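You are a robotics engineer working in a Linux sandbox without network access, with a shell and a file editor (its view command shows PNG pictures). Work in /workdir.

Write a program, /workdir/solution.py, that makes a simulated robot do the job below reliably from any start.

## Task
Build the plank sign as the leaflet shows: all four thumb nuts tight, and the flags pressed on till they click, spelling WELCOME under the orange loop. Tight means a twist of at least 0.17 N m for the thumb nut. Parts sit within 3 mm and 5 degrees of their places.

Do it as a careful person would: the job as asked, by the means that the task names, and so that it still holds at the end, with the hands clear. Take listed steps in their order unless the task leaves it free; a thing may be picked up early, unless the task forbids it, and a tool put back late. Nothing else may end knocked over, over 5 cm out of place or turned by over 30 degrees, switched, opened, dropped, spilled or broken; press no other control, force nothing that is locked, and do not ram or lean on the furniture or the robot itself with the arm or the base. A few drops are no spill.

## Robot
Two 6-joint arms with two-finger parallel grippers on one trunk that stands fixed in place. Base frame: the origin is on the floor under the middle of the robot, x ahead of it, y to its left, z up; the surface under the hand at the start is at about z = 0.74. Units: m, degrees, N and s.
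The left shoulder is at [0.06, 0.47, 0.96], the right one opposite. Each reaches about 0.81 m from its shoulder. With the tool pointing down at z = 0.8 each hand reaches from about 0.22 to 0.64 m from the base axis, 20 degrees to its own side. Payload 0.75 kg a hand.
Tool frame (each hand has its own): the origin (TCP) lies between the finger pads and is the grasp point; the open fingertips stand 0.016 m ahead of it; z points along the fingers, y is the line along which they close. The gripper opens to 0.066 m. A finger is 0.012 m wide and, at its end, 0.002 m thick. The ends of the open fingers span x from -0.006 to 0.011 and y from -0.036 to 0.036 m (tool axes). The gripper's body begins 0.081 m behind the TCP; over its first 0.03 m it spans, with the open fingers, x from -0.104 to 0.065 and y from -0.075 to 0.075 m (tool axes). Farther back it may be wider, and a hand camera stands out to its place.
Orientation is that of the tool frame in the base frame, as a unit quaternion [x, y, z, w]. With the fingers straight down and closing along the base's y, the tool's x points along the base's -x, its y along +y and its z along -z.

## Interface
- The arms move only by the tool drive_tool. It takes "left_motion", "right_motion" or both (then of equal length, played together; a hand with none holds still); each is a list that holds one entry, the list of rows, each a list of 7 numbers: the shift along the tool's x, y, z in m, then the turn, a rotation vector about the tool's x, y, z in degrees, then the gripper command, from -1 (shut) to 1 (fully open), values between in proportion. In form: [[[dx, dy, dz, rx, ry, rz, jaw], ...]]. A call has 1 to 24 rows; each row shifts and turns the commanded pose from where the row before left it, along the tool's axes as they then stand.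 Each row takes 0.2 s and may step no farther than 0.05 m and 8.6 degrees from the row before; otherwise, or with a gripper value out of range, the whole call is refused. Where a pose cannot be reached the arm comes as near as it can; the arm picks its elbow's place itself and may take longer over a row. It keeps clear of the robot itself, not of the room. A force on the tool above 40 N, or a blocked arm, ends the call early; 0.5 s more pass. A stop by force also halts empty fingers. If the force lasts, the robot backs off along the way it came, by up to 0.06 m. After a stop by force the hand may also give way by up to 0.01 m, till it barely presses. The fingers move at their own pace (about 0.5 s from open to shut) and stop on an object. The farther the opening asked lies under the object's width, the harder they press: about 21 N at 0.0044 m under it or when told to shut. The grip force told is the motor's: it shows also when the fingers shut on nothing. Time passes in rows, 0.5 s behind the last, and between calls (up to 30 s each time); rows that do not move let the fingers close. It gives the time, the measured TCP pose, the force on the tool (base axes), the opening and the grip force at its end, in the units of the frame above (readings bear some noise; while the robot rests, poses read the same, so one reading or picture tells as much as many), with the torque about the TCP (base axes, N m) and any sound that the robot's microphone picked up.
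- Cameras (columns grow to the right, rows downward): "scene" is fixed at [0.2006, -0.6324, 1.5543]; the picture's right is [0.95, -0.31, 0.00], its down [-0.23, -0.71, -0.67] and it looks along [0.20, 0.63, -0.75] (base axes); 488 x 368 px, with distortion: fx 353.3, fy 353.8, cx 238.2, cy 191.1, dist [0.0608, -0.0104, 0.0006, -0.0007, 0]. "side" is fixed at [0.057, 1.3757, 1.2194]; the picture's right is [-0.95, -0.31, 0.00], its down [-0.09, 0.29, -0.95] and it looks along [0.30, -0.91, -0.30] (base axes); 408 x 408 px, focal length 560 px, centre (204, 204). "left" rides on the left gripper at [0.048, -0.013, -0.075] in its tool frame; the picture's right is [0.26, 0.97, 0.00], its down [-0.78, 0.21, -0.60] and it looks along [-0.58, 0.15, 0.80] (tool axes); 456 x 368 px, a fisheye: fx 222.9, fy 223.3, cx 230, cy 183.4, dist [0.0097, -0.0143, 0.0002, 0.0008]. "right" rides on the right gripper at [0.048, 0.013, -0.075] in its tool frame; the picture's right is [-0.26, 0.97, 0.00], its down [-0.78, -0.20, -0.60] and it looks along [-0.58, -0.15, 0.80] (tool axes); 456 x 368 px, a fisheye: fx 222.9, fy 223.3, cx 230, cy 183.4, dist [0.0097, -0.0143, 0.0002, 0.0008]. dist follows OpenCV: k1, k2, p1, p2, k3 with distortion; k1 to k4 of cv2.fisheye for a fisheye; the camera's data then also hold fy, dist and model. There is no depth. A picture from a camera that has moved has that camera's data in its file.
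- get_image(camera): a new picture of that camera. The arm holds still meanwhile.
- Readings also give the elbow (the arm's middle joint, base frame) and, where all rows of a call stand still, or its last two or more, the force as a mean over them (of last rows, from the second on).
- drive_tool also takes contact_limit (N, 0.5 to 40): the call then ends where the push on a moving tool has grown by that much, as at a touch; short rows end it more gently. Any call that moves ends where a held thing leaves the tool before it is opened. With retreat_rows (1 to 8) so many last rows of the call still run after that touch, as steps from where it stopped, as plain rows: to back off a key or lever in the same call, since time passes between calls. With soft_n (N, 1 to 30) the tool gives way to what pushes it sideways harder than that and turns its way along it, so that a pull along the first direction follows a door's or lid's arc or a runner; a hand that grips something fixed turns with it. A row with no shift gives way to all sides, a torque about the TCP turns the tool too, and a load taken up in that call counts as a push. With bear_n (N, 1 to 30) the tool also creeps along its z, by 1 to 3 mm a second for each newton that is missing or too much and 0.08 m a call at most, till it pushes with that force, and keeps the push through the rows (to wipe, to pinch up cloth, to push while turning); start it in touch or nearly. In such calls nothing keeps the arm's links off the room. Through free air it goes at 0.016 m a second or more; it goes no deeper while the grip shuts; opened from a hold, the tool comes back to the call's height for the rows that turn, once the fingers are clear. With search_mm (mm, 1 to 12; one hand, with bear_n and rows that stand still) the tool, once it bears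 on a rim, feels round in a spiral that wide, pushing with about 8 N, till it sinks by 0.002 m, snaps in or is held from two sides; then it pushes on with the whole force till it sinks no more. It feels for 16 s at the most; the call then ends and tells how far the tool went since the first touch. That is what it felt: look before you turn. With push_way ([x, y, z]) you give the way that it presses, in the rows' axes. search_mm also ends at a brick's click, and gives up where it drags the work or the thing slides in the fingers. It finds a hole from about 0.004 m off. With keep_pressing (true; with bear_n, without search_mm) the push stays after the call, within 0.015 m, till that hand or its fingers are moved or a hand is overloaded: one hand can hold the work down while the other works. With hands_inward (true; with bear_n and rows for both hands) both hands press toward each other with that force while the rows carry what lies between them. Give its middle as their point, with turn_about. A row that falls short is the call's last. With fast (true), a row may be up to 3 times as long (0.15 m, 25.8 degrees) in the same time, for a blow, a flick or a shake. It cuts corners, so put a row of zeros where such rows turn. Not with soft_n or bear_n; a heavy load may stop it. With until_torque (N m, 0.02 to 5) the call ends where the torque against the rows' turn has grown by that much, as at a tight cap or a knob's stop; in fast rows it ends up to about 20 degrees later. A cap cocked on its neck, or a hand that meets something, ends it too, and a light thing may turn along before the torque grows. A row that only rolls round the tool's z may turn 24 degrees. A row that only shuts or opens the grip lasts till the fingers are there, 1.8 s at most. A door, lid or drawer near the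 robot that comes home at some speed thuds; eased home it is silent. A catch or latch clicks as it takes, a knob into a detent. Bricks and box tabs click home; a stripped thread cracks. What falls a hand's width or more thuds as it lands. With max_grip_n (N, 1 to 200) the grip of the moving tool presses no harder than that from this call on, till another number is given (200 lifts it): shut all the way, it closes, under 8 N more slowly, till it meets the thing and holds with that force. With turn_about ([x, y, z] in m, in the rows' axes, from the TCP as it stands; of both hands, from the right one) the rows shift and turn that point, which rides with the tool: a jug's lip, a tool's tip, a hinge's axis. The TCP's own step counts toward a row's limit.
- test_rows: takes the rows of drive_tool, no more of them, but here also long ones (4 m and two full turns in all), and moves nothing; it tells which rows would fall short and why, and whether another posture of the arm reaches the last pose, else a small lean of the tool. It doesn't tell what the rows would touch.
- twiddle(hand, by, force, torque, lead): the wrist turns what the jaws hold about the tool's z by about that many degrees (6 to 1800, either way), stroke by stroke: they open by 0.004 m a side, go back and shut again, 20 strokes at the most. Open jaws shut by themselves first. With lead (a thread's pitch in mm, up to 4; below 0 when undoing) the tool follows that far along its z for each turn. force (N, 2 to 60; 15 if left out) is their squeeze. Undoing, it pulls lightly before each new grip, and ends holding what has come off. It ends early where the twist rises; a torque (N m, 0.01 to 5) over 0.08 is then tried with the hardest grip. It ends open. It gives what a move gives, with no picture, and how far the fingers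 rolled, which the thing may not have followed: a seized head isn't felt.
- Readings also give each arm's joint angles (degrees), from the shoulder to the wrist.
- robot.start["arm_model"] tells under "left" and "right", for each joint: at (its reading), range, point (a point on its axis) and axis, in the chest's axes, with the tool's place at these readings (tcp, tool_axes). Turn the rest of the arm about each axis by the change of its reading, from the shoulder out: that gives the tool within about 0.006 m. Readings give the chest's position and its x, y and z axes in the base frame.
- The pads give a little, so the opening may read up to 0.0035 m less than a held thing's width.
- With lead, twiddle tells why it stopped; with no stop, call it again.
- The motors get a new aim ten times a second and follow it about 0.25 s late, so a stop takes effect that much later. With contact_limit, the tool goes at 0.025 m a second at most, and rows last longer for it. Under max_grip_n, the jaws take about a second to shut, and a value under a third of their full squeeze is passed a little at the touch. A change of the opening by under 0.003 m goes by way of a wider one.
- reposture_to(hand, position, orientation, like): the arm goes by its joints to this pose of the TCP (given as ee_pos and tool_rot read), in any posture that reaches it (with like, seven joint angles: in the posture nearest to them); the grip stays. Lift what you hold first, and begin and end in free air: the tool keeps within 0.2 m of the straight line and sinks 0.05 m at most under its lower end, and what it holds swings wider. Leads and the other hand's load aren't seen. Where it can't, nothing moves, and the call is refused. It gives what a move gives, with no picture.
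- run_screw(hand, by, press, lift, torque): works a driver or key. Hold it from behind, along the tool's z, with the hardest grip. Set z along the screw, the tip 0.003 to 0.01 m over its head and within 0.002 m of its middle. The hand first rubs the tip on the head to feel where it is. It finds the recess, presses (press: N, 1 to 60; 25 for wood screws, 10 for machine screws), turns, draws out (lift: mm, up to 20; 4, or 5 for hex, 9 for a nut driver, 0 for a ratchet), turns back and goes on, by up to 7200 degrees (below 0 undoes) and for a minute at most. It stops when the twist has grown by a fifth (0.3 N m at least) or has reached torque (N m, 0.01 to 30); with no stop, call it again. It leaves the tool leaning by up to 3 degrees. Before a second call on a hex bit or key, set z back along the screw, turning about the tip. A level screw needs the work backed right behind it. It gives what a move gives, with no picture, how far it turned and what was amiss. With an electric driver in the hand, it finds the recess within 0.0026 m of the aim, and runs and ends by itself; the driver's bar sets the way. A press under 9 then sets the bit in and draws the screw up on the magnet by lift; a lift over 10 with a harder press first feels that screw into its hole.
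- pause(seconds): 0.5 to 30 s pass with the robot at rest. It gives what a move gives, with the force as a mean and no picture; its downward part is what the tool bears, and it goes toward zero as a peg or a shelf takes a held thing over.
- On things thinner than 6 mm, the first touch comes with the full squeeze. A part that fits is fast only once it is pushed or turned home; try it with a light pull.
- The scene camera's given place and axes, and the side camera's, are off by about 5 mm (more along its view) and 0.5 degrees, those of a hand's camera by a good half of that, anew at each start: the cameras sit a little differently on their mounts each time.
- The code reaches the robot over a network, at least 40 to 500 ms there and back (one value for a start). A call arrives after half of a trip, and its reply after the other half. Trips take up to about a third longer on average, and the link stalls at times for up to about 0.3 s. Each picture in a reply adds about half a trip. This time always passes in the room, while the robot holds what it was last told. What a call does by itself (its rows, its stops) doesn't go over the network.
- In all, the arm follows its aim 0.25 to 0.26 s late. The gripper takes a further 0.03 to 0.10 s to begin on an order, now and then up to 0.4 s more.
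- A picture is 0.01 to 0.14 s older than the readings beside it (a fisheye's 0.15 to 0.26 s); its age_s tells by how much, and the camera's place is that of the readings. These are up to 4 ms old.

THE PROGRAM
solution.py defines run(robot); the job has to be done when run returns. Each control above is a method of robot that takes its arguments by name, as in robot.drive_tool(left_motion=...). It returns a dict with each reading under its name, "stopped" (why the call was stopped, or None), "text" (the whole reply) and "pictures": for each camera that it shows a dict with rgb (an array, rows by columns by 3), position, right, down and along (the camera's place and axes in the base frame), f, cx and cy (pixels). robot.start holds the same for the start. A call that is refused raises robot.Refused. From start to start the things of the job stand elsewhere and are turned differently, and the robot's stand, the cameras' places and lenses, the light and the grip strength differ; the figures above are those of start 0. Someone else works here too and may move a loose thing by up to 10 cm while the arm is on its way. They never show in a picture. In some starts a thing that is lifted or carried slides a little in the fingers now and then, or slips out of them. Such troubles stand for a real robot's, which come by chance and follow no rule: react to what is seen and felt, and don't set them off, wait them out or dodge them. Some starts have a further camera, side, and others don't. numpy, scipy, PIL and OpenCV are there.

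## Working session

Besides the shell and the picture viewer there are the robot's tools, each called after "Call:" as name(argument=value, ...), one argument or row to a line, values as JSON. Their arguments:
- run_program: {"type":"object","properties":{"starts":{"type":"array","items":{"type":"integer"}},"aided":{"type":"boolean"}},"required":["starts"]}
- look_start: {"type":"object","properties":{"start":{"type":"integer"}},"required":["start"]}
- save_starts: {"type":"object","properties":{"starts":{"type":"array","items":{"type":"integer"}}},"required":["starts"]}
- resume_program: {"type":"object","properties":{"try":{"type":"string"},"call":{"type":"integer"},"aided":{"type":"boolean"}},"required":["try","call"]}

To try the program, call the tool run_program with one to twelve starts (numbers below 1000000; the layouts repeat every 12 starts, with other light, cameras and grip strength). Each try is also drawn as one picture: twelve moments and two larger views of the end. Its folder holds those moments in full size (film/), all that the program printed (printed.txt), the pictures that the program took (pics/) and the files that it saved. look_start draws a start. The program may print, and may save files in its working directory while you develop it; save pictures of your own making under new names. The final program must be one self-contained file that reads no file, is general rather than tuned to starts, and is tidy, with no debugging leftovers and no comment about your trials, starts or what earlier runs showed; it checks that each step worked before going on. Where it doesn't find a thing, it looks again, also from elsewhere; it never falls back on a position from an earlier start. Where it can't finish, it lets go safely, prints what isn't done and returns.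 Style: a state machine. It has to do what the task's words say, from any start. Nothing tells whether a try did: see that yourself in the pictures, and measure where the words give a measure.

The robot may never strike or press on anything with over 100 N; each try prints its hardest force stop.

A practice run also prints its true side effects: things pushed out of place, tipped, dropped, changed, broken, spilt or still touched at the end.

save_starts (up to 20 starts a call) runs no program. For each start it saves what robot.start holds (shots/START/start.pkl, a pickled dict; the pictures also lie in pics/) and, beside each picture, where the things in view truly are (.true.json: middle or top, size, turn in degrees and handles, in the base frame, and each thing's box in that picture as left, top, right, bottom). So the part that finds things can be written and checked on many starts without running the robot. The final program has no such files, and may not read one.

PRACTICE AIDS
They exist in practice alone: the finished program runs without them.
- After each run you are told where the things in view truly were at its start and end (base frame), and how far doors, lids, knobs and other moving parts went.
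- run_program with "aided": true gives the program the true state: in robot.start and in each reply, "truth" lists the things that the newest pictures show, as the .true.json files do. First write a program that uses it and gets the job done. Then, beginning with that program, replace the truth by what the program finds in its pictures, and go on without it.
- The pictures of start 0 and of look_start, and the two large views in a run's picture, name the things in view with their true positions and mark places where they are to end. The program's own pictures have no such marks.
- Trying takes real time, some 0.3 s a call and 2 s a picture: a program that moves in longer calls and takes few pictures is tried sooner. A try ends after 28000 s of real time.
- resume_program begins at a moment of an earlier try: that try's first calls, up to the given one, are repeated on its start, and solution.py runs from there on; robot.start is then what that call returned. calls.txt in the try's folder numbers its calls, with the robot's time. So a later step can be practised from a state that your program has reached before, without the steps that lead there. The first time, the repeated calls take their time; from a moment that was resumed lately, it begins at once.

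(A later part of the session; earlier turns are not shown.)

```bash
cd /workdir; cat src/scene.py
```

```text
TRAY_FLOOR, TRAY_RIM, RAILS = TABLE + 4 * MM, TABLE + 12 * MM, TABLE + 16 * MM
RACK_WIDTH, BACK = 0.245, 0.69
TRUNK_FRONT, TRUNK_TOP = 0.14, 0.89
LONG = (PLANK, ARROW, STRAP)
LEAST_SCORE = {PLANK: 0.9, ARROW: 0.95, STRAP: 0.7, NUT: 0.45, FLAG: 1.1}
LEAST_MATCH = 0.6
POSTS = {PLANK: STUD_HEIGHT, ARROW: DOWEL_HEIGHT, STRAP: 14 * MM, NUT: 9 * MM, FLAG: PEG_HEIGHT}
EXACT, UNSURE, LEANING = (10, 10, 0.3, 0.1, 0.1, 8), (10, 10, 4, 5, 5, 8), (10, 10, 10, 1, 2, 5)
HALF_TURN = flat(0, 0, 0, 180)


class Scene:
    """What is known of the table: the board, the parts on it, the loose parts, the tray and the rack."""

    def __init__(self):
        self.board = self.tray = self.rack = self.front = None
        self.mounted, self.loose = [], []

    @property
    def things(self):
        return [self.board] + self.mounted + self.loose

    def floor(self, places):
        """The height at which a small part rests at these places."""
        height = np.where(self.tray.distance(places) < 0, TRAY_FLOOR, TABLE)
        for thing in [self.board] + [part for part in self.mounted if part.shape in LONG]:
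            height = np.where(thing.distance(places) < 1 * MM, np.maximum(height, thing.T[2, 3]), height)
        return height

    def clearance(self, points, part):
        """How far points of a hand that takes this part stay from all else; a gap below them counts for more."""
        above = points[..., 2] + 4 * MM
        room = np.maximum(np.abs(self.tray.distance(points) + 3 * MM) - 3 * MM, above - TRAY_RIM)
        room = np.minimum(room, np.maximum(BACK + 0.5 * (above - TABLE) - points[..., 0], TABLE + 0.05 - above))
        room = np.minimum(room, np.maximum(points[..., 0] - TRUNK_FRONT, points[..., 2] - TRUNK_TOP))
        low, high = points.reshape(-1, 3).min(0), points.reshape(-1, 3).max(0)
        hanger = Thing('loop', HANGER, flat(0, 0, HANGER.height - BOARD.height), self.board)
        for thing in self.things + [hanger] + [self.rack] * (part.shape not in LONG):
            T = thing.T
            if thing is part or np.linalg.norm((T[:3, 3] - T[:3, 3].clip(low, high))[:2]) > thing.shape.radius + 0.02:
                continue
            local = apply(inv(T), points)
            room = np.minimum(room, np.maximum(thing.shape.distance(local), local[..., 2] + 4 * MM))
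            for x, y, height, _ in thing.shape.posts:
                aside = np.hypot(local[..., 0] - x, local[..., 1] - y) - POST
                room = np.minimum(room, np.maximum(aside, local[..., 2] + 4 * MM - height))
        return room

    def find(self, views, names):
        """Looks for the board, the tray and the named parts in pictures of the whole table."""
        high, low = Mosaic(views, RAILS + 6 * MM), Mosaic(views, TABLE + 13 * MM)
        places, self.loose = Mosaic.grid.places, []
        if self.mounted:
            first = self.mounted[0]
            T = high.painted(first.name, first.shape, high.seen)[0][1]
            turned = np.cos(heading(T) - heading(first.T)) < 0
            T = (T @ HALF_TURN if turned else T) @ inv(first.local)
            self.board.lay(high.slide(T, [part for part in self.mounted if part.shape in LONG]))

        def free(long):
            taken = self.loose + [part for part in self.mounted if long or part.shape not in LONG]
            return np.all([low.seen] + [part.distance(places) > -2 * MM * (part.shape in LONG) for part in taken], 0)

        def note(name, found, spread):
            for score, T in found:
                if score > LEAST_SCORE[SHAPES[name]]:
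                    self.loose.append(Thing(name, SHAPES[name], T))
                    self.loose[-1].score = score
                    self.loose[-1].expect(T, spread(self.loose[-1]))

        for name in dict.fromkeys(name for name in names if SHAPES[name] in LONG):
            allowed = np.all([high.seen] + [part.distance(places) > 0 for part in self.mounted if part.name == name], 0)
            note(name, high.painted(name, SHAPES[name], allowed, names.count(name) + 1), lambda part: LEANING)
        if not self.mounted:
            self.board = Thing('board', BOARD, level(low.boards(free(True))[0][1], TABLE + BOARD.height))
        self.board.expect(level(self.board.T, TABLE + BOARD.height), EXACT)
        self.tray = Thing('tray', TRAY, level(low.painted('tray', TRAY, free(True))[0][1], TRAY_RIM))
        self.tray.expect(self.tray.T, (10, 10, 1, 0.1, 0.1, 5))
        relief = Mosaic(views, self.floor(places) + FLAG.height)
        letters = [name for name in names if SHAPES[name] is FLAG]
        for letter, found in zip(letters, relief.flags(letters, free(False)) if letters else []):
            note(letter, [found], self.doubt)
        no_hole = [np.linalg.norm(places - part.T[:2, 3], axis=2) > 0.01 for part in self.mounted if part.shape is STRAP]
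        nuts = relief.nuts(np.all([free(False)] + no_hole, 0), names.count('nut') + 5) if 'nut' in names else []
        note('nut', [(score, raised(T, NUT.height - FLAG.height)) for score, T in nuts], self.doubt)

    def doubt(self, part):
        """How well a small part's height is known: well where all of it lies on the table or in the tray."""
        sure = np.ptp(self.floor(part.corners)) < 1 * MM and self.board.distance(part.corners).min() > 0
        return (EXACT if sure else UNSURE)[:5] + (0.01 if part.shape is NUT else 8,)

    def sift(self, names):
        """Keeps of each kind of part as many as are needed, and only those whose edges were seen."""
        kept = []
        for part in sorted(self.loose, key=lambda part: -part.match - 0.5 * part.score):
            if part.match > LEAST_MATCH and sum(other.name == part.name for other in kept) < names.count(part.name):
                part.lay(part.local)
                kept.append(part)
        self.loose = kept
        self.tray.lay(level(self.tray.T, TRAY_RIM))
        if not self.rack:
            self.rack = self.rack_under([part for part in kept if part.shape in LONG and part.T[2, 3] > RAILS])
            self.front = min(thing.corners[:, 0].min() for thing in kept + [self.tray, self.rack])

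    @staticmethod
    def rack_under(parts):
        if not parts:
            raise Trouble('the rack is not to be seen')
        frame = level(max(parts, key=lambda part: part.shape.radius).T, RAILS + 8 * MM)
        corners = apply(inv(frame), np.vstack([part.corners for part in parts]))[:, :2]
        (length, width), middle = np.ptp(corners, axis=0), (corners.min(0) + corners.max(0)) / 2
        shape = Shape(box(length / MM + 10, (width + 2 * max(RACK_WIDTH - width, 0.015)) / MM), 24 * MM)
        return Thing('rack', shape, frame @ flat(*middle, 0))

    def is_threaded(self, part, seat):
        """Whether a part that was found loose lies on the posts of this seat."""
        off = difference(inv(self.board.T) @ part.T, seat)
        turn, leeway = {NUT: 0, PLANK: 2, STRAP: 2}.get(part.shape, 1), 8 * MM if part.shape is NUT else 4 * MM
        return np.linalg.norm(off[:2]) < leeway and off[2] < POSTS[part.shape] - 1 * MM and abs(wrapped(turn * off[5])) < 6 * DEG

    def mount(self, part, seat, spread):
        part.parent, part.mounted = self.board, True
        part.expect(seat, spread)
        self.loose.remove(part)
        self.mounted.append(part)
```

```bash
cd /workdir; sed -n 1,290p src/job.py
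```

```text
SURVEY = {'left': [(0.33, 0.05, -20, -15), (0.42, 0.06, -30, 20), (0.46, 0.17, -30, -10), (0.40, 0.20, 70, -15),
                   (0.50, 0.36, 0, 10), (0.50, 0.60, 0, 10), (0.44, 0.60, 0, -15), (0.33, 0.60, 0, -15),
                   (0.44, 0.38, -90, -15), (0.33, 0.33, 0, -15)],
          'right': [(0.33, -0.05, 20, -15), (0.40, -0.04, 30, 20), (0.45, -0.15, 25, -10), (0.40, -0.20, -70, -15),
                    (0.50, -0.17, 10, 20), (0.50, -0.40, 0, 20), (0.46, -0.42, 0, -10), (0.33, -0.42, 0, -15),
                    (0.42, -0.30, 90, -15), (0.33, -0.24, 0, -15)]}
SURVEY_HEIGHT = TABLE + 0.18
SLACK, MOST_PULLS, MOST_CHOICES, MOST_SETBACKS = 16 * MM, 12, 24, 20
STROKE, FREE_STROKES, MOST_STROKES = 163 * DEG, 5, 16
SNUG, FIRM, TIGHT = 0.22, 0.26, 0.40
HOLD_DOWN = 18

Fitting = namedtuple('Fitting', 'hover on bottom sweep yaw leeway in_hand on_seat')
PLANK_FITTING = Fitting((27 * MM, 35 * MM), 19 * MM, 12 * MM, 4 * MM, 1.2 * DEG, (0.45, 0.45, 1, 0.4, 0.4, 0.13),
                        (1.5, 0.5, 0.7, 1, 6, 1), (0.3, 0.3, 0.05, 0.2, 0.03, 0.08))
FITTINGS = {PLANK: PLANK_FITTING,
            ARROW: PLANK_FITTING._replace(hover=(18 * MM, 24 * MM), on=10.8 * MM, bottom=7.5 * MM),
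            STRAP: Fitting((19 * MM, 19 * MM), 11.5 * MM, 7 * MM, 3 * MM, 1.5 * DEG, (0.45, 0.45, 1, 0.5, 0.5, 0.4),
                           (1.5, 0.5, 0.7, 1, 6, 1), (0.3, 0.3, 0.05, 0.2, 0.2, 0.3)),
            NUT: Fitting((14 * MM, 14 * MM), 9 * MM, 2.5 * MM, 2.5 * MM, 0, (0.4, 0.4, 1, 0.4, 0.4, 4),
                         (1.5, 0.5, 0.7, 0.3, 0.3, 0.01), (0.3, 0.3, 0.05, 0.2, 0.2, 0.01)),
            FLAG: Fitting((12 * MM, 12 * MM), 6 * MM, 2 * MM, 2.5 * MM, 0, (0.45, 0.45, 1, 0.5, 0.5, 0.8),
                          (1.5, 0.5, 0.7, 1, 2, 1.5), (0.3, 0.3, 0.05, 0.2, 0.2, 2))}


class Builder:
    """The state machine. Each state is a method that does its step, checks it and returns the next state."""

    def __init__(self, robot):
        self.robot = robot
        self.arms = [Arm(robot, side) for side in ('left', 'right')]
        self.arms[0].partner, self.arms[1].partner = self.arms[::-1]
        self.scene = Scene()
        self.planner = Planner(self.scene, self.arms)
        self.todo = list(LEAFLET)
        self.calibrated = self.lacking = self.inspected = False
        self.setbacks = self.pulls = self.choices = self.pushes = self.strokes = self.firm_steps = self.clicks = self.idle = 0
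        self.way = self.transfer = self.arm = self.part = self.seat = self.origin = self.watch = None

    def step(self, state):
        try:
            return state()
        except (Trouble, self.robot.Refused, np.linalg.LinAlgError) as trouble:
            print(f'{state.__name__}: {trouble}')
            self.setbacks += 1
            if state in (self.fetch, self.relay, self.turn_over, self.present, self.thread):
                self.planner.failures.append((self.arm, self.arm.target))
            return self.recover if self.setbacks < MOST_SETBACKS + 2 else self.report

    # Seeing

    def look(self, arm, thing, watcher=None, extra=(), steady=False):
        """Takes a picture and fits a thing to it, together with what sits on it and what the hand holds.

        Steady, the hand has hardly moved since the last look, so that the thing's height and slant still hold.
        """
        views = [arm.picture()]
        if watcher:
            views.append(watcher.picture())
            views[1].spread = UNITS * ((2, 2, 1.5, 0.2, 0.2, 0.2) if self.watch else (4, 4, 3, 0.4, 0.4, 0.5))
            views[1].reckoned = self.watch.tool if self.watch else views[1].reckoned
            self.watch = views[1]
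        group = [thing] + (self.scene.mounted if thing is self.scene.board else []) + list(extra)
        fitted = group + [arm.held] * bool(arm.held)
        others = [each for each in self.scene.things if each not in fitted] + arm.bodies
        if steady:
            thing.expect(thing.local, (3, 3, 0.6, 0.15, 0.15, 1))
        else:
            thing.expect_resting((6, 6, 2, 0.35, 0.35, {BOARD: 1.5, NUT: 0.01, FLAG: 4}.get(thing.shape, 2)))
        if track(views, group, fitted, others) < 0.65:
            raise Trouble(f'the {thing.name} is not where it was')
        return views[0]

    def gaps(self, steady=False):
        """How far the held part's two ends are from their places on the board."""
        part = self.part
        watcher = self.arm.partner if part.shape in (PLANK, ARROW) else None
        view = self.look(self.arm, self.scene.board, watcher, steady=steady)
        ends = lift((part.shape.holes or [(0, 0)])[0] * np.array([[1], [-1]]))
        return apply(inv(self.scene.board.T) @ part.seen_in(view), ends) - apply(self.seat, ends)

    # Moving

    def grasp(self, arm, thing, grasp):
        """Brings the fingers round a thing, looking on the way down, and shuts them.

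        Gives the thing's pose in the hand, or None for a nut that lies the other way up than was thought.
        """
        def above(height):
            return stance(thing.T) @ flat(0, 0, height) @ grasp.T

        upturned = thing.upturned
        arm.partner.park()
        arm.aim_jaws(OPENING)
        arm.travel(above(HOVER))
        self.look(arm, thing)
        arm.aim_jaws(grasp.opening)
        for _ in range(3):
            arm.settle(above(grasp.depth + 6 * MM))
            self.look(arm, thing)
            if np.linalg.norm((above(0) - arm.tool)[:2, 3]) < 2.5 * MM:
                break
        if thing.upturned != upturned:
            return None
        arm.settle(above(0), (1, 1, 1, 0.5, 0.5, 0.5), 4 * MM)
        in_hand = inv(arm.tool) @ thing.T
        self.shut(arm, thing, grasp.width)
        return in_hand

    @staticmethod
    def shut(arm, thing, width):
        arm.grip(0)
        if not width - 4.5 * MM < arm.width < width + 8 * MM:
            raise Trouble(f'the fingers missed the {thing.name}')

    def hover(self, *heights):
        """The tool's pose that holds the part over its seat with its two ends at these heights."""
        holes = self.part.shape.holes
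        slant = (heights[0] - heights[-1]) / (holes[-1][0] - holes[0][0]) if len(holes) > 1 else 0
        over = self.scene.board.T @ raised(self.seat, np.mean(heights)) @ pose(rotation([0, slant, 0]))
        return over @ inv(self.part.local)

    def centre(self, heights):
        """Brings the held part's holes over their posts. A strap hides the studs, so it is aimed from beside them."""
        arm, leeway = self.arm, FITTINGS[self.part.shape].leeway
        beside = -22 * MM * np.sign(self.seat[0, 3]) * (self.part.shape is STRAP)
        arm.move(pose(None, beside * self.scene.board.T[:3, 0]) @ self.hover(*heights + 3 * MM), 4 * MM)
        self.gaps()
        if beside:
            return arm.settle(self.hover(*heights), leeway, 6 * MM)
        for _ in range(4):
            arm.creep(self.hover(*heights), leeway)
            gaps = self.gaps(True)
            if np.linalg.norm(gaps[:, :2], axis=1).max() < 1.2 * MM and np.abs(gaps[:, 2] - heights).max() < 2.5 * MM:
                break

    def hold_down(self):
        """The other hand presses on its end of the sign, so that the board does not turn with the nut."""
        holder, board = self.arm.partner, self.scene.board

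        def tips(height):
            spots = apply(board.T, [(x, y, PLANK.height + height) for x in (-0.085, 0.085) for y in (-ROW, ROW)])
            spot = spots[np.linalg.norm(spots - holder.shoulder, axis=1).argmin()]
            return pose(rotation([-15 * DEG * holder.outward, 0, 0]), spot) @ fingertips_at((0, 0, 0), 0, 0)

        holder.aim_jaws(2 * MM)
        holder.travel(tips(HOVER))
        self.look(holder, board)
        holder.settle(tips(4 * MM), (2, 2, 2, 1, 1, 2))
        if not holder.bear_down(HOLD_DOWN, 0.03):
            raise Trouble('the hand that holds the board down finds no rest')

    def set_down(self, place):
        """Lowers the held part onto a place; tells whether it got there."""
        arm, part = self.arm, self.part
        arm.travel(raised(place, 10 * MM) @ inv(part.local))
        arm.settle(raised(place, 0.5 * MM) @ inv(part.local), step=3 * MM)
        return (part.T - place)[2, 3] < 6 * MM

    def let_go(self):
        """Opens the fingers; the part is then a loose one where the hand had it."""
        arm, part = self.arm, self.part
        if arm.held:
            part.local, part.parent, arm.held = part.T, None, None
        arm.grip(min(self.transfer.grasp.opening, arm.width + 13 * MM))

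    def expect_on_seat(self, height, spread):
        self.part.parent = self.scene.board
        self.part.expect(raised(self.seat, height), (*spread, 0.5, 0.3, 10 * FITTINGS[self.part.shape].on_seat[5]))

    def regrip(self):
        """Opens round the nut, sets the hand on the stud's axis, turns it back and shuts it; gives the nut's height."""
        arm, nut, board = self.arm, self.part, self.scene.board

        def on_axis(depth):
            tips = (board.T @ raised(self.seat, 0.7 * height - depth))[:3, 3]
            return fingertips_at(tips, heading(arm.tool) / DEG, 0, 1.5 * MM)

        arm.resume(True)
        arm.grip(0.037)
        self.expect_on_seat(np.clip((nut.local - self.seat)[2, 3] - 0.7 * MM, 0, 6 * MM), (0.3, 0.3, 1))
        self.look(arm, board, extra=[nut])
        if nut.match < 0.4 or np.linalg.norm((nut.local - self.seat)[:2, 3]) > 2.5 * MM:
            raise Trouble('the nut is not on its stud')
        height = np.clip((nut.local - self.seat)[2, 3] - 1 * MM, 0, 5 * MM)
        arm.creep(on_axis(7 * MM), (2, 2, 2.5, 1, 1, 5))
        arm.roll_to(-STROKE)
        self.idle = arm.wound_up
        arm.creep(on_axis(8.2 * MM), (0.9, 0.9, 1.3, 0.7, 0.7, 5))
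        self.shut(arm, nut, 2 * NUT.radius)
        return height

    def turn(self, angle):
        """Turns the nut on, and gives the twist that it takes by the wrist's lag and by its reading.

        The hand leans down on the thread, and back to where the stud stood at first, as the board tends to wander.
        """
        arm = self.arm
        back = np.clip((self.origin - self.scene.board.T @ self.seat)[:2, 3] / 2, -2 * MM, 2 * MM)
        arm.roll_to(min(arm.rolled + angle, STROKE), lift(back, -2 * MM))
        return 0.7 * (arm.wound_up - self.idle) + 0.3 * arm.twist

    def holds_well(self, least_match=0.6):
        wide = self.arm.width > self.transfer.grasp.width - 4.5 * MM
        return wide and self.part.support > 5 and self.part.match > least_match

    # States

    def survey(self):
        """Takes pictures of the whole table, each time from slightly other places, and finds what is still needed."""
        views, names = [], [name for name, _ in self.todo]
        x_shift, y_shift = ring(0.02, 5)[self.setbacks % 5] * (self.setbacks > 0)
        for arm in self.arms:
            arm.partner.park()
            arm.aim_jaws(OPENING)
            if arm.adrift:
                arm.anchor()
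            for x, y, yaw, pitch in SURVEY[arm.side]:
                T = down((x + x_shift, y + y_shift, SURVEY_HEIGHT), yaw, pitch)
                if arm.posture(T) is not None:
                    arm.move(T, 0.045)
                    views.append(arm.picture())
                    views[-1].spread = WANDER
        if not self.calibrated:
            for arm in self.arms:
                arm.mount = pose(None, mount_shift([view for view in views if view.arm is arm])) @ arm.nominal_mount
            align_pictures(self.arms, views)
        for arm in self.arms:
            arm.wood = table_tint([view for view in views if view.arm is arm])
        self.scene.find(views, names)
        for reaches in ((16, 10, 6), (6, 4, 3)):
            for part in self.scene.loose:
                if part.match < 0.75 and part.shape not in LONG:
                    part.local = part.expected
            unknown = {} if self.calibrated else dict.fromkeys(self.arms, CALIBRATION)
            for arm, errors in adjust(views, self.scene.things + [self.scene.tray], reaches, shared=unknown).items():
                arm.errors = arm.errors + errors
            for view in views:
                view.reckon()
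        self.scene.sift(names)
        self.calibrated, self.way = True, None
        self.lacking = len(self.scene.loose) < len(names) and not self.lacking
        if self.lacking:
            raise Trouble('not all parts are to be seen')
        return self.choose

    def choose(self):
        """Picks what to do next for the first step of the leaflet that is not done."""
        if not self.todo:
            return self.report if self.inspected else self.inspect
        scene, (name, seat) = self.scene, self.todo[0]
        parts = [part for part in scene.loose if part.name == name]
        if not parts:
            raise Trouble(f'the {name} is not to be seen')
        self.choices += 1
        if self.choices % MOST_CHOICES == 0:
            raise Trouble(f'there is no headway with the {name}')
        for part in parts:
            if part.upturned:
                return self.begin(self.planner.turning(part))
        target = Thing(name, SHAPES[name], scene.board.T @ seat)
        nearest = min(parts, key=lambda part: target.distance(part.corners).min())
        finish = self.planner.on_seat(nearest, seat)
        blocked = not np.isfinite(finish.cost)
        if scene.is_threaded(nearest, seat) and not blocked:
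            self.begin(finish)
            return self.return_to_nut if nearest.shape is NUT else self.verify
        for part in scene.loose:
            leans = part.shape not in LONG and stance(part.T)[2, 2] < 0.999
            in_the_way = part is not nearest and target.distance(part.corners).min() < 0.025 * blocked
            if (leans or in_the_way) and not any(scene.is_threaded(part, place) for _, place in self.todo):
                transfer = self.planner.aside(part, shunned=[scene.board])
                if transfer:
                    return self.begin(transfer)
        slack = 5 * MM if blocked else SLACK * (4 if target.shape is FLAG else 2 if scene.mounted else 1)
        if self.pulls < MOST_PULLS and Bench(scene, self.arms).astray > slack:
            return self.make_way
        if target.distance(nearest.corners).min() < 0.025:
            parts = [nearest]
        return self.begin(self.planner.to_seat(parts, seat))

    def begin(self, transfer):
        if not transfer or not np.isfinite(transfer.cost):
            raise Trouble(f'no hand has a way to go on with the {self.todo[0][0]}')
        self.transfer, self.arm, self.part = transfer, transfer.arm, transfer.part
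        self.seat = inv(self.scene.board.T) @ transfer.place
        self.origin, self.watch, self.clicks = self.part.T, None, self.arm.clicks
        self.pushes = self.strokes = self.firm_steps = 0
        return self.fetch
```

```bash
cd /workdir; sed -n 290,560p src/job.py
```

```text
    def make_way(self):
        """Plans the board's way to where the hands reach it, and takes a part out of that way if one lies in it."""
        bench = Bench(self.scene, self.arms)
        if not self.way or bench.apart(bench.state, self.way[0].path[0]) > SLACK:
            self.way = bench.plan()
        path = np.vstack([pull.path for pull in self.way])
        swept = [Thing('board', shape, flat(x, y, TABLE, turn / DEG)) for x, y, turn in path for shape in (BOARD, HANGER)]
        for part, met in zip(*bench.in_the_way(path)):
            transfer = met and self.planner.aside(part, shunned=swept)
            if transfer:
                return self.begin(transfer)
        return self.drag

    def drag(self):
        """Draws the board along by one of its studs."""
        pull, board = self.way.pop(0), self.scene.board
        arm, grasp = pull.arm, Bench(self.scene, self.arms).grasp(pull)
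        self.pulls += 1
        self.grasp(arm, board, grasp)
        height, joints = board.T[2, 3], [arm.goal]
        path = trail(np.r_[board.T[:2, 3], heading(board.T)][None], pull.stud, turned_by(pull.path[-1], pull.stud))
        for x, y, turn in path[1:, 0]:
            joints += arm.line(flat(x, y, height, turn / DEG) @ grasp.T, 5 * MM, joints[-1])
        arm.follow(joints[1:])
        board.local = arm.tool @ inv(grasp.T)
        arm.ease()
        arm.grip(grasp.opening)
        arm.follow(arm.way_up(CLEAR + 0.04))
        self.look(arm, board)
        return self.choose

    def fetch(self):
        """Takes up a part."""
        arm, part, grasp = self.arm, self.part, self.transfer.grasp
        in_hand = self.grasp(arm, part, grasp)
        if in_hand is None:
            return self.choose
        self.origin = part.T
        offset = difference(in_hand, inv(grasp.T)) * [1, 0, 1, 0, part.shape is not NUT, 0]
        part.parent, arm.held = arm, part
        part.expect(shifted(inv(grasp.T), offset), FITTINGS[part.shape].in_hand)
        return {MOUNT: self.present, RELAY: self.relay, TURN_OVER: self.turn_over}[self.transfer.purpose]

    def relay(self):
        """Lays the part down on a free spot, to be taken anew."""
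        if not self.set_down(self.transfer.place):
            self.arm.ease()
            self.arm.shift(0.03 * UP)
            raise Trouble(f'something lies where the {self.part.name} was to go')
        self.let_go()
        self.part.lay(self.transfer.place)
        return self.choose

    def turn_over(self):
        """Swings a nut that lies upside down onto its rim and, with a new grip, on onto its collar."""
        arm, nut, grasp = self.arm, self.part, self.transfer.grasp
        foot, yaw = self.origin[:3, 3] - UP * NUT.height, heading(self.origin @ grasp.T) / DEG

        def swing(first, last, height):
            path = [arm.goal]
            for T in fingertips_at(foot + UP * 0.03, yaw, np.linspace(first, last, 5)):
                path += arm.line(T, 8 * MM, path[-1])
            arm.follow(path[1:])
            arm.settle(fingertips_at(foot + UP * (height + 5 * MM), yaw, last), (1, 1, 1, 1, 1, 1), 5 * MM)
            arm.shift(-5 * MM * UP, 2 * MM)

        swing(min(TILTS), max(TILTS) + 5, 10.5 * MM)
        self.let_go()
        swing(max(TILTS) + 5, min(TILTS), 9.5 * MM)
        self.shut(arm, nut, grasp.width)
        swing(min(TILTS), max(TILTS), 8.5 * MM)
        arm.grip(grasp.opening)
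        nut.upturned = False
        nut.lay(level(self.origin))
        return self.choose

    def present(self):
        """Carries the part over its seat; the other hand's camera comes to watch a plank's far end."""
        arm, part = self.arm, self.part
        arm.travel(self.hover(CLEAR + 0.004 - (self.scene.board.T @ self.seat)[2, 3] + part.shape.height))
        if part.shape in (PLANK, ARROW):
            watcher, to_camera = arm.partner, unit(arm.tool[:3, 0] * [1, 1, 0])
            spot = part.T[:3, 3] + 0.245 * to_camera + [0.015, 0, 0]
            watcher.aim_jaws(3 * MM)
            watcher.travel(down(lift(spot[:2], TABLE + 0.11)))
        if part.shape is NUT:
            self.hold_down()
        part.expect(part.local, np.array(FITTINGS[part.shape].in_hand) * [2, 1, 2, 1, 1, 1])
        self.gaps()
        if not self.holds_well(0.25 if part.shape is NUT else 0.6):
            raise Trouble(f'the {part.name} does not sit in the hand as it should')
        return self.thread

    def thread(self):
        """Works the part's holes onto their posts."""
        arm, part, fitting = self.arm, self.part, FITTINGS[self.part.shape]
        heights = above = np.array(fitting.hover[::-1 if part.local[0, 0] > 0 else 1])
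        for _ in range(7):
            part.expect(part.local, fitting.in_hand)
            self.centre(heights)
            if not self.holds_well(0.5):
                break
            arm.wiggle(self.hover(fitting.bottom), POSTS[part.shape] - fitting.bottom, fitting.sweep, fitting.yaw,
                       1.7 * MM if part.shape in LONG else 0.8 * MM)
            part.expect(part.local, np.array(fitting.in_hand) * [1, 1, 2, 1, 1, 1])
            gaps = self.gaps(True)
            if not self.holds_well():
                break
            low, aside = gaps[:, 2] < fitting.on, np.linalg.norm(gaps[:, :2], axis=1)
            caught = low & (aside < 4 * MM)
            if caught.all() and (part.shape in LONG or aside.max() < (2 * MM if part.shape is NUT else 2.5 * MM)):
                return {NUT: self.start_nut, FLAG: self.press}.get(part.shape, self.release)
            if caught.any() and part.shape in (PLANK, ARROW):
                heights = np.where(caught, fitting.bottom, POSTS[part.shape] + 4 * MM)
            else:
                heights = gaps[:, 2] - 1.5 * MM if caught.all() else above
        arm.ease()
        arm.move(self.hover(POSTS[part.shape] + 0.012), 3 * MM)
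        raise Trouble(f'the {part.name} does not go on')

    def release(self):
        """Lets a plank or a strap slide home on its posts."""
        self.let_go()
        return self.verify

    def press(self):
        """Presses the held flag onto its peg."""
        if self.arm.clicks == self.clicks:
            self.arm.bear_down(20, 0.02)
        self.let_go()
        self.arm.ease()
        return self.verify

    def push(self):
        """Presses a part that stands proud of its seat home with the shut fingertips."""
        arm, part = self.arm, self.part
        self.pushes += 1
        if self.pushes > 3:
            raise Trouble(f'the {part.name} does not go home')
        top = level(part.T) @ flat(0, 12 * MM * (part.shape is ARROW), 0)
        tips = top @ pose(self.transfer.grasp.T[:3, :3]) @ pose(None, (-PAD, 0, -TIP))
        arm.grip(0)
        arm.settle(raised(tips, 4 * MM), (0.7, 0.7, 1, 1, 1, 2))
        arm.bear_down(20 + 4 * self.pushes if part.shape is FLAG else 12, 0.03)
        arm.ease()
        return self.verify

    def return_to_nut(self):
        """Takes hold of a nut that sits on its stud, where it may be anywhere on its way down."""
        self.part.lay(flat(*self.part.T[:3, 3], heading(self.transfer.place) / DEG))
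        if self.grasp(self.arm, self.part, self.transfer.grasp) is None:
            return self.choose
        self.hold_down()
        self.strokes = FREE_STROKES
        return self.start_nut

    def start_nut(self):
        """From now on the nut belongs to the board."""
        self.part.local, self.part.parent = inv(self.scene.board.T) @ self.part.T, self.scene.board
        self.arm.held, self.origin = None, self.scene.board.T @ self.seat
        return self.run_down

    def run_down(self):
        """Turns the nut stroke by stroke, and in smaller steps near the strap, till the twist rises."""
        while self.strokes < MOST_STROKES:
            self.strokes += 1
            steps = 4 if self.regrip() > 0.5 * MM and self.strokes <= FREE_STROKES else 26
            if any(self.turn(2 * STROKE / steps) > SNUG for _ in range(steps)):
                return self.tighten
        raise Trouble('the nut does not get tight')

    def tighten(self):
        """Takes a new grip and turns the nut on in small steps till the twist is reached or the fingers slip."""
        self.regrip()
        for _ in range(14):
            twist = self.turn(4 * DEG)
            self.firm_steps += twist > FIRM
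            if twist > TIGHT or self.firm_steps > 7:
                self.let_go()
                self.arm.ease()
                return self.verify
            if self.arm.width < 20 * MM:
                break
        return self.run_down

    def verify(self):
        """Looks whether the part that was let go sits in its place."""
        arm, part, board = self.arm, self.part, self.scene.board
        if self.watch is None:
            arm.partner.park()
        above = raised(board.T @ self.seat, HOVER) @ self.transfer.grasp.T
        arm.follow(arm.way_up(above[2, 3] - 0.015))
        arm.aim_jaws(OPENING)
        arm.travel(above)
        part.parent = board
        part.expect(self.seat, FITTINGS[part.shape].on_seat)
        self.look(arm, board, self.watch and self.watch.arm, [part])
        if part.match < 0.8:
            self.expect_on_seat(1 * MM, (1.5, 1.5, 3))
            self.look(arm, board, self.watch and self.watch.arm, [part])
        off = difference(part.local, self.seat)
        if part.match < 0.4 or np.linalg.norm(off[:2]) > 3 * MM or abs(off[5]) > 5 * DEG:
            raise Trouble(f'the {part.name} is not in its place')
        if part.shape is NUT and off[2] > 3 * MM:
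            raise Trouble('the nut is not down on the strap')
        silent = part.shape is FLAG and arm.clicks == self.clicks and self.pushes < 2
        if silent or off[2] > 3 * MM:
            return self.push
        self.scene.mount(part, self.seat, FITTINGS[part.shape].on_seat)
        print('done:', self.todo.pop(0)[0])
        self.pulls, self.choices, self.way = 0, 0, None
        return self.choose

    def recover(self):
        """Puts back what the hand carries, or lets go of what rests on something, and takes the hands away."""
        for arm in sorted(self.arms, key=lambda arm: bool(arm.held)):
            arm.resume()
            part = arm.held
            if part:
                height = (inv(self.scene.board.T) @ part.T - self.seat)[2, 3]
                carried = height > POSTS[part.shape] + 3 * MM and arm.width > self.transfer.grasp.width - 5 * MM
                try:
                    if carried:
                        self.set_down(self.origin)
                    self.let_go()
                finally:
                    arm.held = None
            arm.grip(min(arm.width + 13 * MM, OPENING))
            arm.park()
        return self.survey if self.todo and self.setbacks < MOST_SETBACKS else self.report

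    def inspect(self):
        """A last look along the flags; one that has come off is put on again, and all are pressed if one has popped."""
        self.inspected, scene = True, self.scene
        flags = [part for part in scene.mounted if part.shape is FLAG]
        flags.sort(key=lambda flag: flag.local[0, 3])
        popped = sum(arm.clicks for arm in self.arms) < len(flags)
        for group in (flags[:4], flags[4:]):
            transfer = self.planner.on_seat(group[1], group[1].expected)
            arm = transfer.arm
            arm.partner.park()
            arm.aim_jaws(OPENING)
            arm.travel(raised(transfer.place, HOVER) @ transfer.grasp.T)
            self.look(arm, scene.board)
            for flag in group:
                if popped or flag.support > 15 and flag.match < 0.4:
                    scene.mounted.remove(flag)
                    self.todo.append((flag.name, flag.expected))
        return self.survey if self.todo else self.report

    def report(self):
        for arm in self.arms:
            try:
                arm.park()
            except (Trouble, self.robot.Refused) as trouble:
                print(f'the {arm.side} hand is not clear: {trouble}')
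        print('not done: ' + ', '.join(name for name, _ in self.todo) if self.todo else 'the sign is built')


def run(robot):
    builder = Builder(robot)
    state = builder.survey
    while state:
        state = builder.step(state)
```

```bash
cd /workdir; cat src/x.py; cat tr.sh; cat f.sh; cat ed.py; cat src/head.txt
```

```text
import pickle, time, os, traceback, builtins, json
np.set_printoptions(precision=1,suppress=True,linewidth=200)
G=globals()
OUT=None
def print(*a): builtins.print(*a,file=OUT)
def f1(a): return '['+' '.join(f'{x:.1f}' for x in np.ravel(a))+']'
class Spy:
    def __init__(s,r): s.r=r; s.start=r.start; s.Refused=r.Refused; s.truth=r.start.get('truth'); s.n=0; s.log=[]; s.clock=0
    def __getattr__(s,n):
        def f(**k):
            s.n+=1
            o=getattr(s.r,n)(**k)
            if n=='get_image': s.truth=o.get('truth')
            s.clock=o.get('clock',s.clock)
            s.log.append(dict(kind=n,args=k,reply=o))
            t=' ; '.join(x for x in o['text'].split('\n') if not x.startswith(('left_','right_','clock','chest','left joints','right joints','stops so far','stopped in')))
            if n!='get_image' and (t or o['stopped']): print(f'   >{s.n}',t[:150],'|',(o['stopped'] or '')[:100])
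            return o
        return f
class Put(pickle.Pickler):
    def persistent_id(s,o):
        if isinstance(o,Spy): return 'robot'
        if isinstance(o,(Shape,type)):
            for k,v in G.items():
                if v is o: return k
            for i,(sh,_,_) in enumerate(HAND_BODIES):
                if sh is o: return i
class Get(pickle.Unpickler):
    def persistent_load(s,k): return s.robot if k=='robot' else HAND_BODIES[k][0] if isinstance(k,int) else G[k]
def restore(path,robot):
    u=Get(open(path,'rb')); u.robot=robot; b,name,robot.n=u.load(); b.__dict__.setdefault('way',None); b.__dict__.setdefault('choices',0); return b,getattr(b,name)
def draw(v,scale=2,gam=.8):
    im=np.ascontiguousarray(((v.rgb.clip(0,255)[:,:,::-1]/255)**gam*255*(0.55+0.45*v.clear[...,None])).astype(np.uint8)); im=cv2.resize(im,None,fx=scale,fy=scale,interpolation=cv2.INTER_CUBIC)
    for g in getattr(v,'groups',[]):
        u=v.project(apply(inv(v.T)@g.thing.seen_in(v),g.P))
        for p,h in zip((u+.5)*scale-.5,g.hit): cv2.circle(im,(int(p[0]*16),int(p[1]*16)),12,(255,255,0) if h else (0,0,255),-1,cv2.LINE_AA,4)
    return im
NM=dict(W='orange l',E='cream',L='purple l',C='green l',O='yellow',M='pink')
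def true_of(truth,thing):
    best=None
    for t in truth or []:
        n=t['name']; x,y,z=t['centre']; yaw=t['yaw']; top=t['foot_top_z'][1]
        if NM.get(thing.name,thing.name) not in n: continue
        if 'board' in n: T=flat(x,y,.754,yaw)@pose(None,(0,-.0205,0))
        elif 'black' in n: T=flat(x,y,z+.0003,yaw)@pose(None,(-.0085,0,0))
        elif 'plank' in n: T=flat(x,y,z+.004,yaw)
        elif 'strap' in n: T=flat(x,y,z+.0025,yaw+90)
        elif 'nut' in n: T=flat(x,y,z+.0065,yaw)
        else: T=flat(x,y,z+.006,yaw)@pose(None,(0,.003,0))
        d=np.linalg.norm((T-thing.T)[:2,3])
        if d<.06 and (best is None or d<best[0]): best=d,T,t['tilt']
    return best
def versus(b,thing,view=None):
    """estimate minus truth; for parts on or over the board both relative to the board"""
    r=true_of(b.robot.truth,thing)
    if not r: return ''
    T,U=thing.seen_in(view),r[1]; rb=true_of(b.robot.truth,b.scene.board)
    sym={PLANK:2,STRAP:2,NUT:0}.get(thing.shape,1); ang=lambda A,B:wrapped((heading(A)-heading(B))*sym)/sym/DEG if sym else 0
    if thing.parent is not None and rb and b.scene.board.distance(T[:3,3])<0:
        T,U=inv(b.scene.board.T)@T,inv(rb[1])@U
        return f'err{f1(np.r_[(T-U)[:3,3]/MM,ang(T,U)])} trueoff{f1(np.r_[(U-b.seat)[:3,3]/MM,ang(U,b.seat)])} tilt {r[2]}'
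    return f'err{f1(np.r_[(T-U)[:3,3]/MM,ang(T,U)])}'+f' tilt {r[2]}'*(r[2]>3)
_look,_gaps,_adjust,_shut=Builder.look,Builder.gaps,adjust,Builder.shut
LAST=[]
def adjust(views,*a,**k): LAST[:]=views; return _adjust(views,*a,**k)
def look(b,arm,thing,watcher=None,extra=(),steady=False):
    before=thing.T; import io; buf=io.BytesIO(); Put(buf).dump((b,arm,thing,watcher,extra,steady)); k=len(b.robot.log)
    try: return _look(b,arm,thing,watcher,extra,steady)
    finally:
        pickle.dump((buf.getvalue(),[l['reply'] for l in b.robot.log[k:]]),open(f'k{b.robot.n:04d}.pkl','wb'))
        cv2.imwrite(f'o{b.robot.n:04d}.jpg',np.hstack([draw(v) for v in LAST[:2]]))
        s=f'  {b.robot.n} look {thing.name[:6]}{"UP"*thing.upturned} m{thing.match:.2f}/{thing.support:.0f} mv{f1((difference(thing.T,before)/UNITS)[[0,1,2,5]])} {versus(b,thing)} F{f1(arm.force)}'
        for t in list(extra)+[arm.held]*bool(arm.held): s+=f' || {t.name[:6]} m{t.match:.2f}/{t.support:.0f} {versus(b,t,LAST[0])}'
        print(s)
def gaps(b,steady=False):
    g=_gaps(b,steady); print('      gaps',f1(g[0]/MM),f1(g[1]/MM),'hand',f1(difference(b.part.local,inv(b.transfer.grasp.T))/UNITS),f'w{b.arm.width/MM:.1f}'); return g
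def shut(arm,thing,width):
    try: _shut(arm,thing,width)
    finally: print(f'      shut {arm.width/MM:.1f} of {width/MM:.1f} F{f1(arm.force)}')
_roll=Arm.roll_to
def roll_to(a,angle,*x,**k):
    r=_roll(a,angle,*x,**k); print(f'      roll {angle/DEG:.0f} lag {a.wound_up:.2f} tq {a.twist} w{a.width/MM:.1f} p{f1(a.tool[:3,3]/MM)} F{f1(a.force)}'); return r
Builder.look,Builder.gaps,Builder.shut,Arm.roll_to=look,gaps,staticmethod(shut),roll_to
_wig=Arm.wiggle
def wiggle(a,end,*x):
    n=a.robot.n; _wig(a,end,*x); print(f'      wiggle {a.robot.n-n} left {(a.tool-end)[2,3]/MM:.1f} F{f1(a.force)}')
Arm.wiggle=wiggle
def announce(b,name):
    s=f'{b.robot.n} t={b.robot.clock:.0f} {name.upper()}'
    if name=='fetch':
        t=b.transfer; s+=f' {t.part.name} {t.arm.side} tilt {np.degrees(np.arccos(np.clip(-t.grasp.T[2,2],-1,1))):.0f} open {(t.grasp.opening-t.grasp.width)/MM:.0f} cost {t.cost:.1f} from {f1(t.part.T[:3,3]/MM)} to {f1(t.place[:3,3]/MM)} {["mount","relay","relay turn"][t.purpose]}'
    if name=='drag': p=b.way[0]; s+=f' {p.arm.side} tilt {p.tilt} of {len(b.way)} {f1(p.path[0]/UNITS[[0,1,5]])} -> {f1(p.path[-1]/UNITS[[0,1,5]])}'
    print(s)
def run(robot):
    global OUT
    OUT=open('out.txt','w',buffering=1)
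    robot=Spy(robot); conf=json.load(open('/workdir/v/conf.json'))
    if robot.start.get('clock',0)>0: b,state=restore(conf['resume'],robot); state=getattr(b,conf.get('state') or state.__name__)
    else: b=Builder(robot); state=b.survey
    T0=time.time()
    if b.arms[0].__dict__.get('partner') is None: b.arms[0].partner,b.arms[1].partner=b.arms[::-1]
    try:
        exp=conf.get('exp',{}).get(os.getcwd().split('start')[-1])
        if exp: exec(open(exp).read(),{**G,'b':b}); state=None
        while state:
            name=state.__name__; announce(b,name); n=robot.n; t0=time.process_time()
            Put(open(f'c{n:04d}_{name}.pkl','wb')).dump((b,name,n))
            if b.setbacks>conf.get('setbacks',99) or len(b.todo)<=conf.get('left',-1) or time.time()-T0>conf.get('wall',1e9): break
            try: state=b.step(state)
            finally:
                if robot.log: pickle.dump(robot.log,open(f'l{n:04d}_{name}.pkl','wb')); robot.log=[]
            if name=='survey': print('   ',' '.join(f'{t.name[:2]} m{t.match:.2f}' for t in b.scene.things if t),f'cpu {time.process_time()-t0:.0f}')
    except Exception: print(traceback.format_exc())
    builtins.print('setbacks',b.setbacks,'todo',len(b.todo))
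#!/bin/bash
# troubles only
for d in "$@"; do echo "== ${d##*_}: $(./sm.sh $d | tail -1 | sed 's/stopped in row [0-9]* (\([a-z]*\) hand)/\1/g; s/; the commanded pose[^]!]*//g; s/\[>[0-9]*  | [a-z]*: the held[^]]*\] //g' | tr ' ' '\n' | awk '{printf "%s ",$0}' | sed -E 's/[0-9]+[=>][a-zA-Z]+\.[lr][0-9]* (w |snap )?(snap |w )?ok; //g; s/[0-9]+SURVEY //g; s/[0-9]+RECOVER //g')"; done
#!/bin/bash
./seg.sh $1 $2 $3 | cut -c1-${4:-210} | sed 's/look board/lb/; s/trueoff/to/; s/ mv\[[^]]*\] err\[[^]]*\] F\(.*||\)/ F\1/'
def sub(f,a,b):
    f=f if '.' in f else f'src/{f}.py'
    s=open(f).read(); assert s.count(a)==1,(f,a,s.count(a)); open(f,'w').write(s.replace(a,b))
def between(f,a,b,new):
    f=f if '.' in f else f'src/{f}.py'
    s=open(f).read(); assert s.count(a)==1,(f,a,s.count(a)); i=s.index(a); j=s.index(b,i); open(f,'w').write(s[:i]+new+s[j:])
"""Builds the plank sign: three planks, two straps, four thumb nuts and the flags that spell WELCOME.

The hands' cameras survey the table, which also calibrates the arms. The board is drawn to where both hands reach it.
Each part is then taken up, handed on by way of a free spot if need be, and worked onto its posts under the camera.
Lengths are in metres and angles in radians, but spreads and leeways are written in millimetres and degrees.
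"""
```

```bash
cd /workdir; diff old/src_035/scene.py src/scene.py; cat src/find.py
```

```text
5c5
< LEAST_SCORE = {PLANK: 0.9, ARROW: 0.95, STRAP: 0.7, NUT: 0.55, FLAG: 1.1}
---
> LEAST_SCORE = {PLANK: 0.9, ARROW: 0.95, STRAP: 0.7, NUT: 0.45, FLAG: 1.1}
84c84
<         nuts = relief.nuts(np.all([free(False)] + no_hole, 0), names.count('nut') + 1) if 'nut' in names else []
---
>         nuts = relief.nuts(np.all([free(False)] + no_hole, 0), names.count('nut') + 5) if 'nut' in names else []
from scipy.optimize import linear_sum_assignment

WHOLE_TABLE = (0.19, -0.66), (0.78, 0.76)
OVAL = ring(1.0, 16) * [8.5, 12] + [0, 2.5]
STROKES = {'W': [(-10, 14), (-5, -9), (0, 8), (5, -9), (10, 14)], 'L': [(-7, 14), (-7, -9), (8, -9)],
           'E': [(8, 14), (-7, 14), (-7, 2.5), (6, 2.5), (-7, 2.5), (-7, -9), (8, -9)],
           'C': OVAL[2:15], 'O': np.r_[OVAL, OVAL[:1]], 'M': [(-9, -9), (-9, 14), (0, -3), (9, 14), (9, -9)]}
TINTS = {'purple plank': (0.14, 0.94), 'black plank': (-0.17, 0.33), 'green plank': (-0.47, -0.42),
         'strap': (0.38, -0.31), 'tray': (-0.2, 0.35), 'board': (0.06, -0.06),
         'W': (0.41, -0.4), 'E': (-0.13, 0.16), 'L': (0.21, 0.99), 'C': (-0.47, -0.52), 'O': (0, -0.64), 'M': (0.42, 0.64)}


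def mean_over(weights):
    return weights / weights.sum()


def gap_to_line(points, line):
    line = np.asarray(line, float)
    a, along = line[:-1], np.diff(line, axis=0)
    offset = points[..., None, :2] - a
    share = np.clip((offset * along).sum(-1) / (along ** 2).sum(-1), 0, 1)
    return np.linalg.norm(offset - share[..., None] * along, axis=-1).min(-1)


def table_tint(views):
    grid = Grid((0.27, -0.5), (0.65, 0.6), 5 * MM)
    flats = [grid.flatten(view, TABLE) for view in views]
    return np.median([np.median(tint(image[detail > 0.1]), axis=0) for image, detail in flats], axis=0)


class Mosaic:
    """What several pictures show at a given height over the table: tint against the table's, dark spots and edges."""

    grid = Grid(*WHOLE_TABLE, 1.6 * MM)

    def __init__(self, views, height):
        self.height = np.broadcast_to(height, self.grid.size)
        layers, total = 0, 1e-9
        for view in views:
            image, detail = self.grid.flatten(view, height)
            image = cv2.GaussianBlur(image, (0, 0), 0.6)
            a, b = (cv2.Sobel(np.sqrt(image + 10), -1, *order, scale=1 / 8) for order in ((0, 1), (1, 0)))
            strength = (a * a + b * b).sum(2) + 0.05
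            light = np.log(image.mean(2) + 10)
            dark = cv2.GaussianBlur(light, (0, 0), 3) - light
            share = cv2.erode(detail, np.ones((3, 3))) ** 2
            layers = layers + share[..., None] * np.dstack([
                tint(image) - view.arm.wood, dark, (a * a - b * b).sum(2) / strength, 2 * (a * b).sum(2) / strength])
            total = total + share
        layers = (layers / total[..., None]).astype(np.float32)
        self.tint, self.dark, self.edges = layers[..., :2], layers[..., 2], (layers[..., 3], layers[..., 4])
        self.seen = total > 1e-4

    def like(self, name):
        own = np.array(TINTS[name])
        spread = 0.1 + 0.2 * np.linalg.norm(own)
        return (np.exp(-0.5 * ((self.tint - own) ** 2).sum(2) / spread ** 2) * self.seen).astype(np.float32)

    def scan(self, shape, span, marks, allowed, count):
        """The best places for a shape. marks gives, for points in its frame, pairs of a layer and its weights."""
        cell = self.grid.cell
        half = int((shape.radius + 10 * MM) / cell)
        around = lift(np.moveaxis(np.indices((2 * half + 1,) * 2) - half, 0, -1) * cell)
        step = min(7 * MM / shape.radius, 8 * DEG)
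        blur = np.hypot(1.3 * MM, np.linalg.norm(around, axis=2) * step / 3)
        yaws, scores = np.arange(0, span * DEG, step), []
        for yaw in yaws:
            local = around @ rotation(UP * yaw)
            gaps = local[..., :2] @ shape.normals.T - shape.offsets
            rim = mean_over(np.exp(-0.5 * (gaps.max(2) / blur) ** 2) / blur)
            way = 2 * (np.arctan2(*shape.normals.T[::-1])[gaps.argmax(2)] + yaw)
            terms = [*zip(self.edges, (rim * np.cos(way), rim * np.sin(way))), *marks(local, gaps.max(2))]
            scores.append(sum(cv2.filter2D(layer, -1, weights.astype(np.float32), borderType=cv2.BORDER_CONSTANT)
                              for layer, weights in terms))
        best, found = np.where(allowed, np.max(scores, axis=0), -1), []
        for _ in range(count):
            at = np.unravel_index(best.argmax(), best.shape)
            T = flat(*self.grid.places[at], self.height[at], yaws[np.argmax([score[at] for score in scores])] / DEG)
            found.append((float(best[at]), T))
            best[shape.distance(apply(inv(T), lift(self.grid.places))) < 12 * MM] = -1
        return found

    def painted(self, name, shape, allowed, count=1):
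        like = self.like(name)

        def marks(local, gap):
            return [(like, mean_over(gap < -2 * MM) - 0.7 * mean_over((gap > 3 * MM) & (gap < 9 * MM)))]

        return self.scan(shape, 360 if shape is ARROW else 180, marks, allowed, count)

    def boards(self, allowed):
        wood, red = self.like('board'), np.clip(self.tint[..., 0], -0.1, 0.3)

        def marks(local, gap):
            off = gap_to_line(local, LOOP[1:-1])
            return [(wood, 0.5 * mean_over(gap < 0)),
                    (red, 3 * (mean_over(off < 2.5 * MM) - mean_over((off > 5 * MM) & (off < 10 * MM) & (gap > 0))))]

        return self.scan(BOARD, 360, marks, allowed, 1)

    def slide(self, T, parts):
        """The board's pose after the shift along its length with which the colours of its parts agree best."""
        shifts = np.arange(-0.05, 0.05, 1 * MM)[:, None, None] * T[:3, 0]
        score = 0
        for part in parts:
            face = Grid(part.shape.outline.min(0), part.shape.outline.max(0), 2.5 * MM).places.reshape(-1, 2)
            score += self.grid.lookup(self.like(part.name), apply(T @ part.local, lift(face)) + shifts).mean(1)
        return pose(None, shifts[cv2.GaussianBlur(score, (0, 0), 2).argmax(), 0]) @ T

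    def nuts(self, allowed, count):
        def marks(local, gap):
            radius = np.linalg.norm(local, axis=2)
            return [(np.minimum(self.dark, 0.15), 2 * (mean_over(radius < 2.5 * MM) - mean_over(np.abs(gap + 6 * MM) < 2 * MM)))]

        return self.scan(NUT, 1, marks, allowed, count)

    def flags(self, letters, allowed):
        """One place for each of these letters, by outline, colour and strokes."""
        places = self.scan(FLAG, 360, lambda local, gap: [], allowed, len(letters) + 8)
        face = Grid((-13 * MM, -16 * MM), (13 * MM, 18 * MM), 1 * MM).places
        merits = []
        for letter in letters:
            ink = np.exp(-0.5 * (gap_to_line(face / MM, STROKES[letter]) / 1.8) ** 2) * (-1 if letter == 'L' else 1)
            like, row = self.like(letter), []
            for outline, T in places:
                spots = apply(T, lift(face))
                writing = max(np.corrcoef(ink.ravel(), self.grid.lookup(self.dark, spots + nudge).ravel() + 1e-9 * ink.ravel())[0, 1]
                              for nudge in lift(np.r_[ring(1.5 * MM, 6), [[0, 0]]]))
                row.append(outline + 0.7 * writing + 0.5 * np.percentile(self.grid.lookup(like, spots), 70))
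            merits.append(row)
        return [(merits[row][column], places[column][1]) for row, column in zip(*linear_sum_assignment(merits, True))]
```

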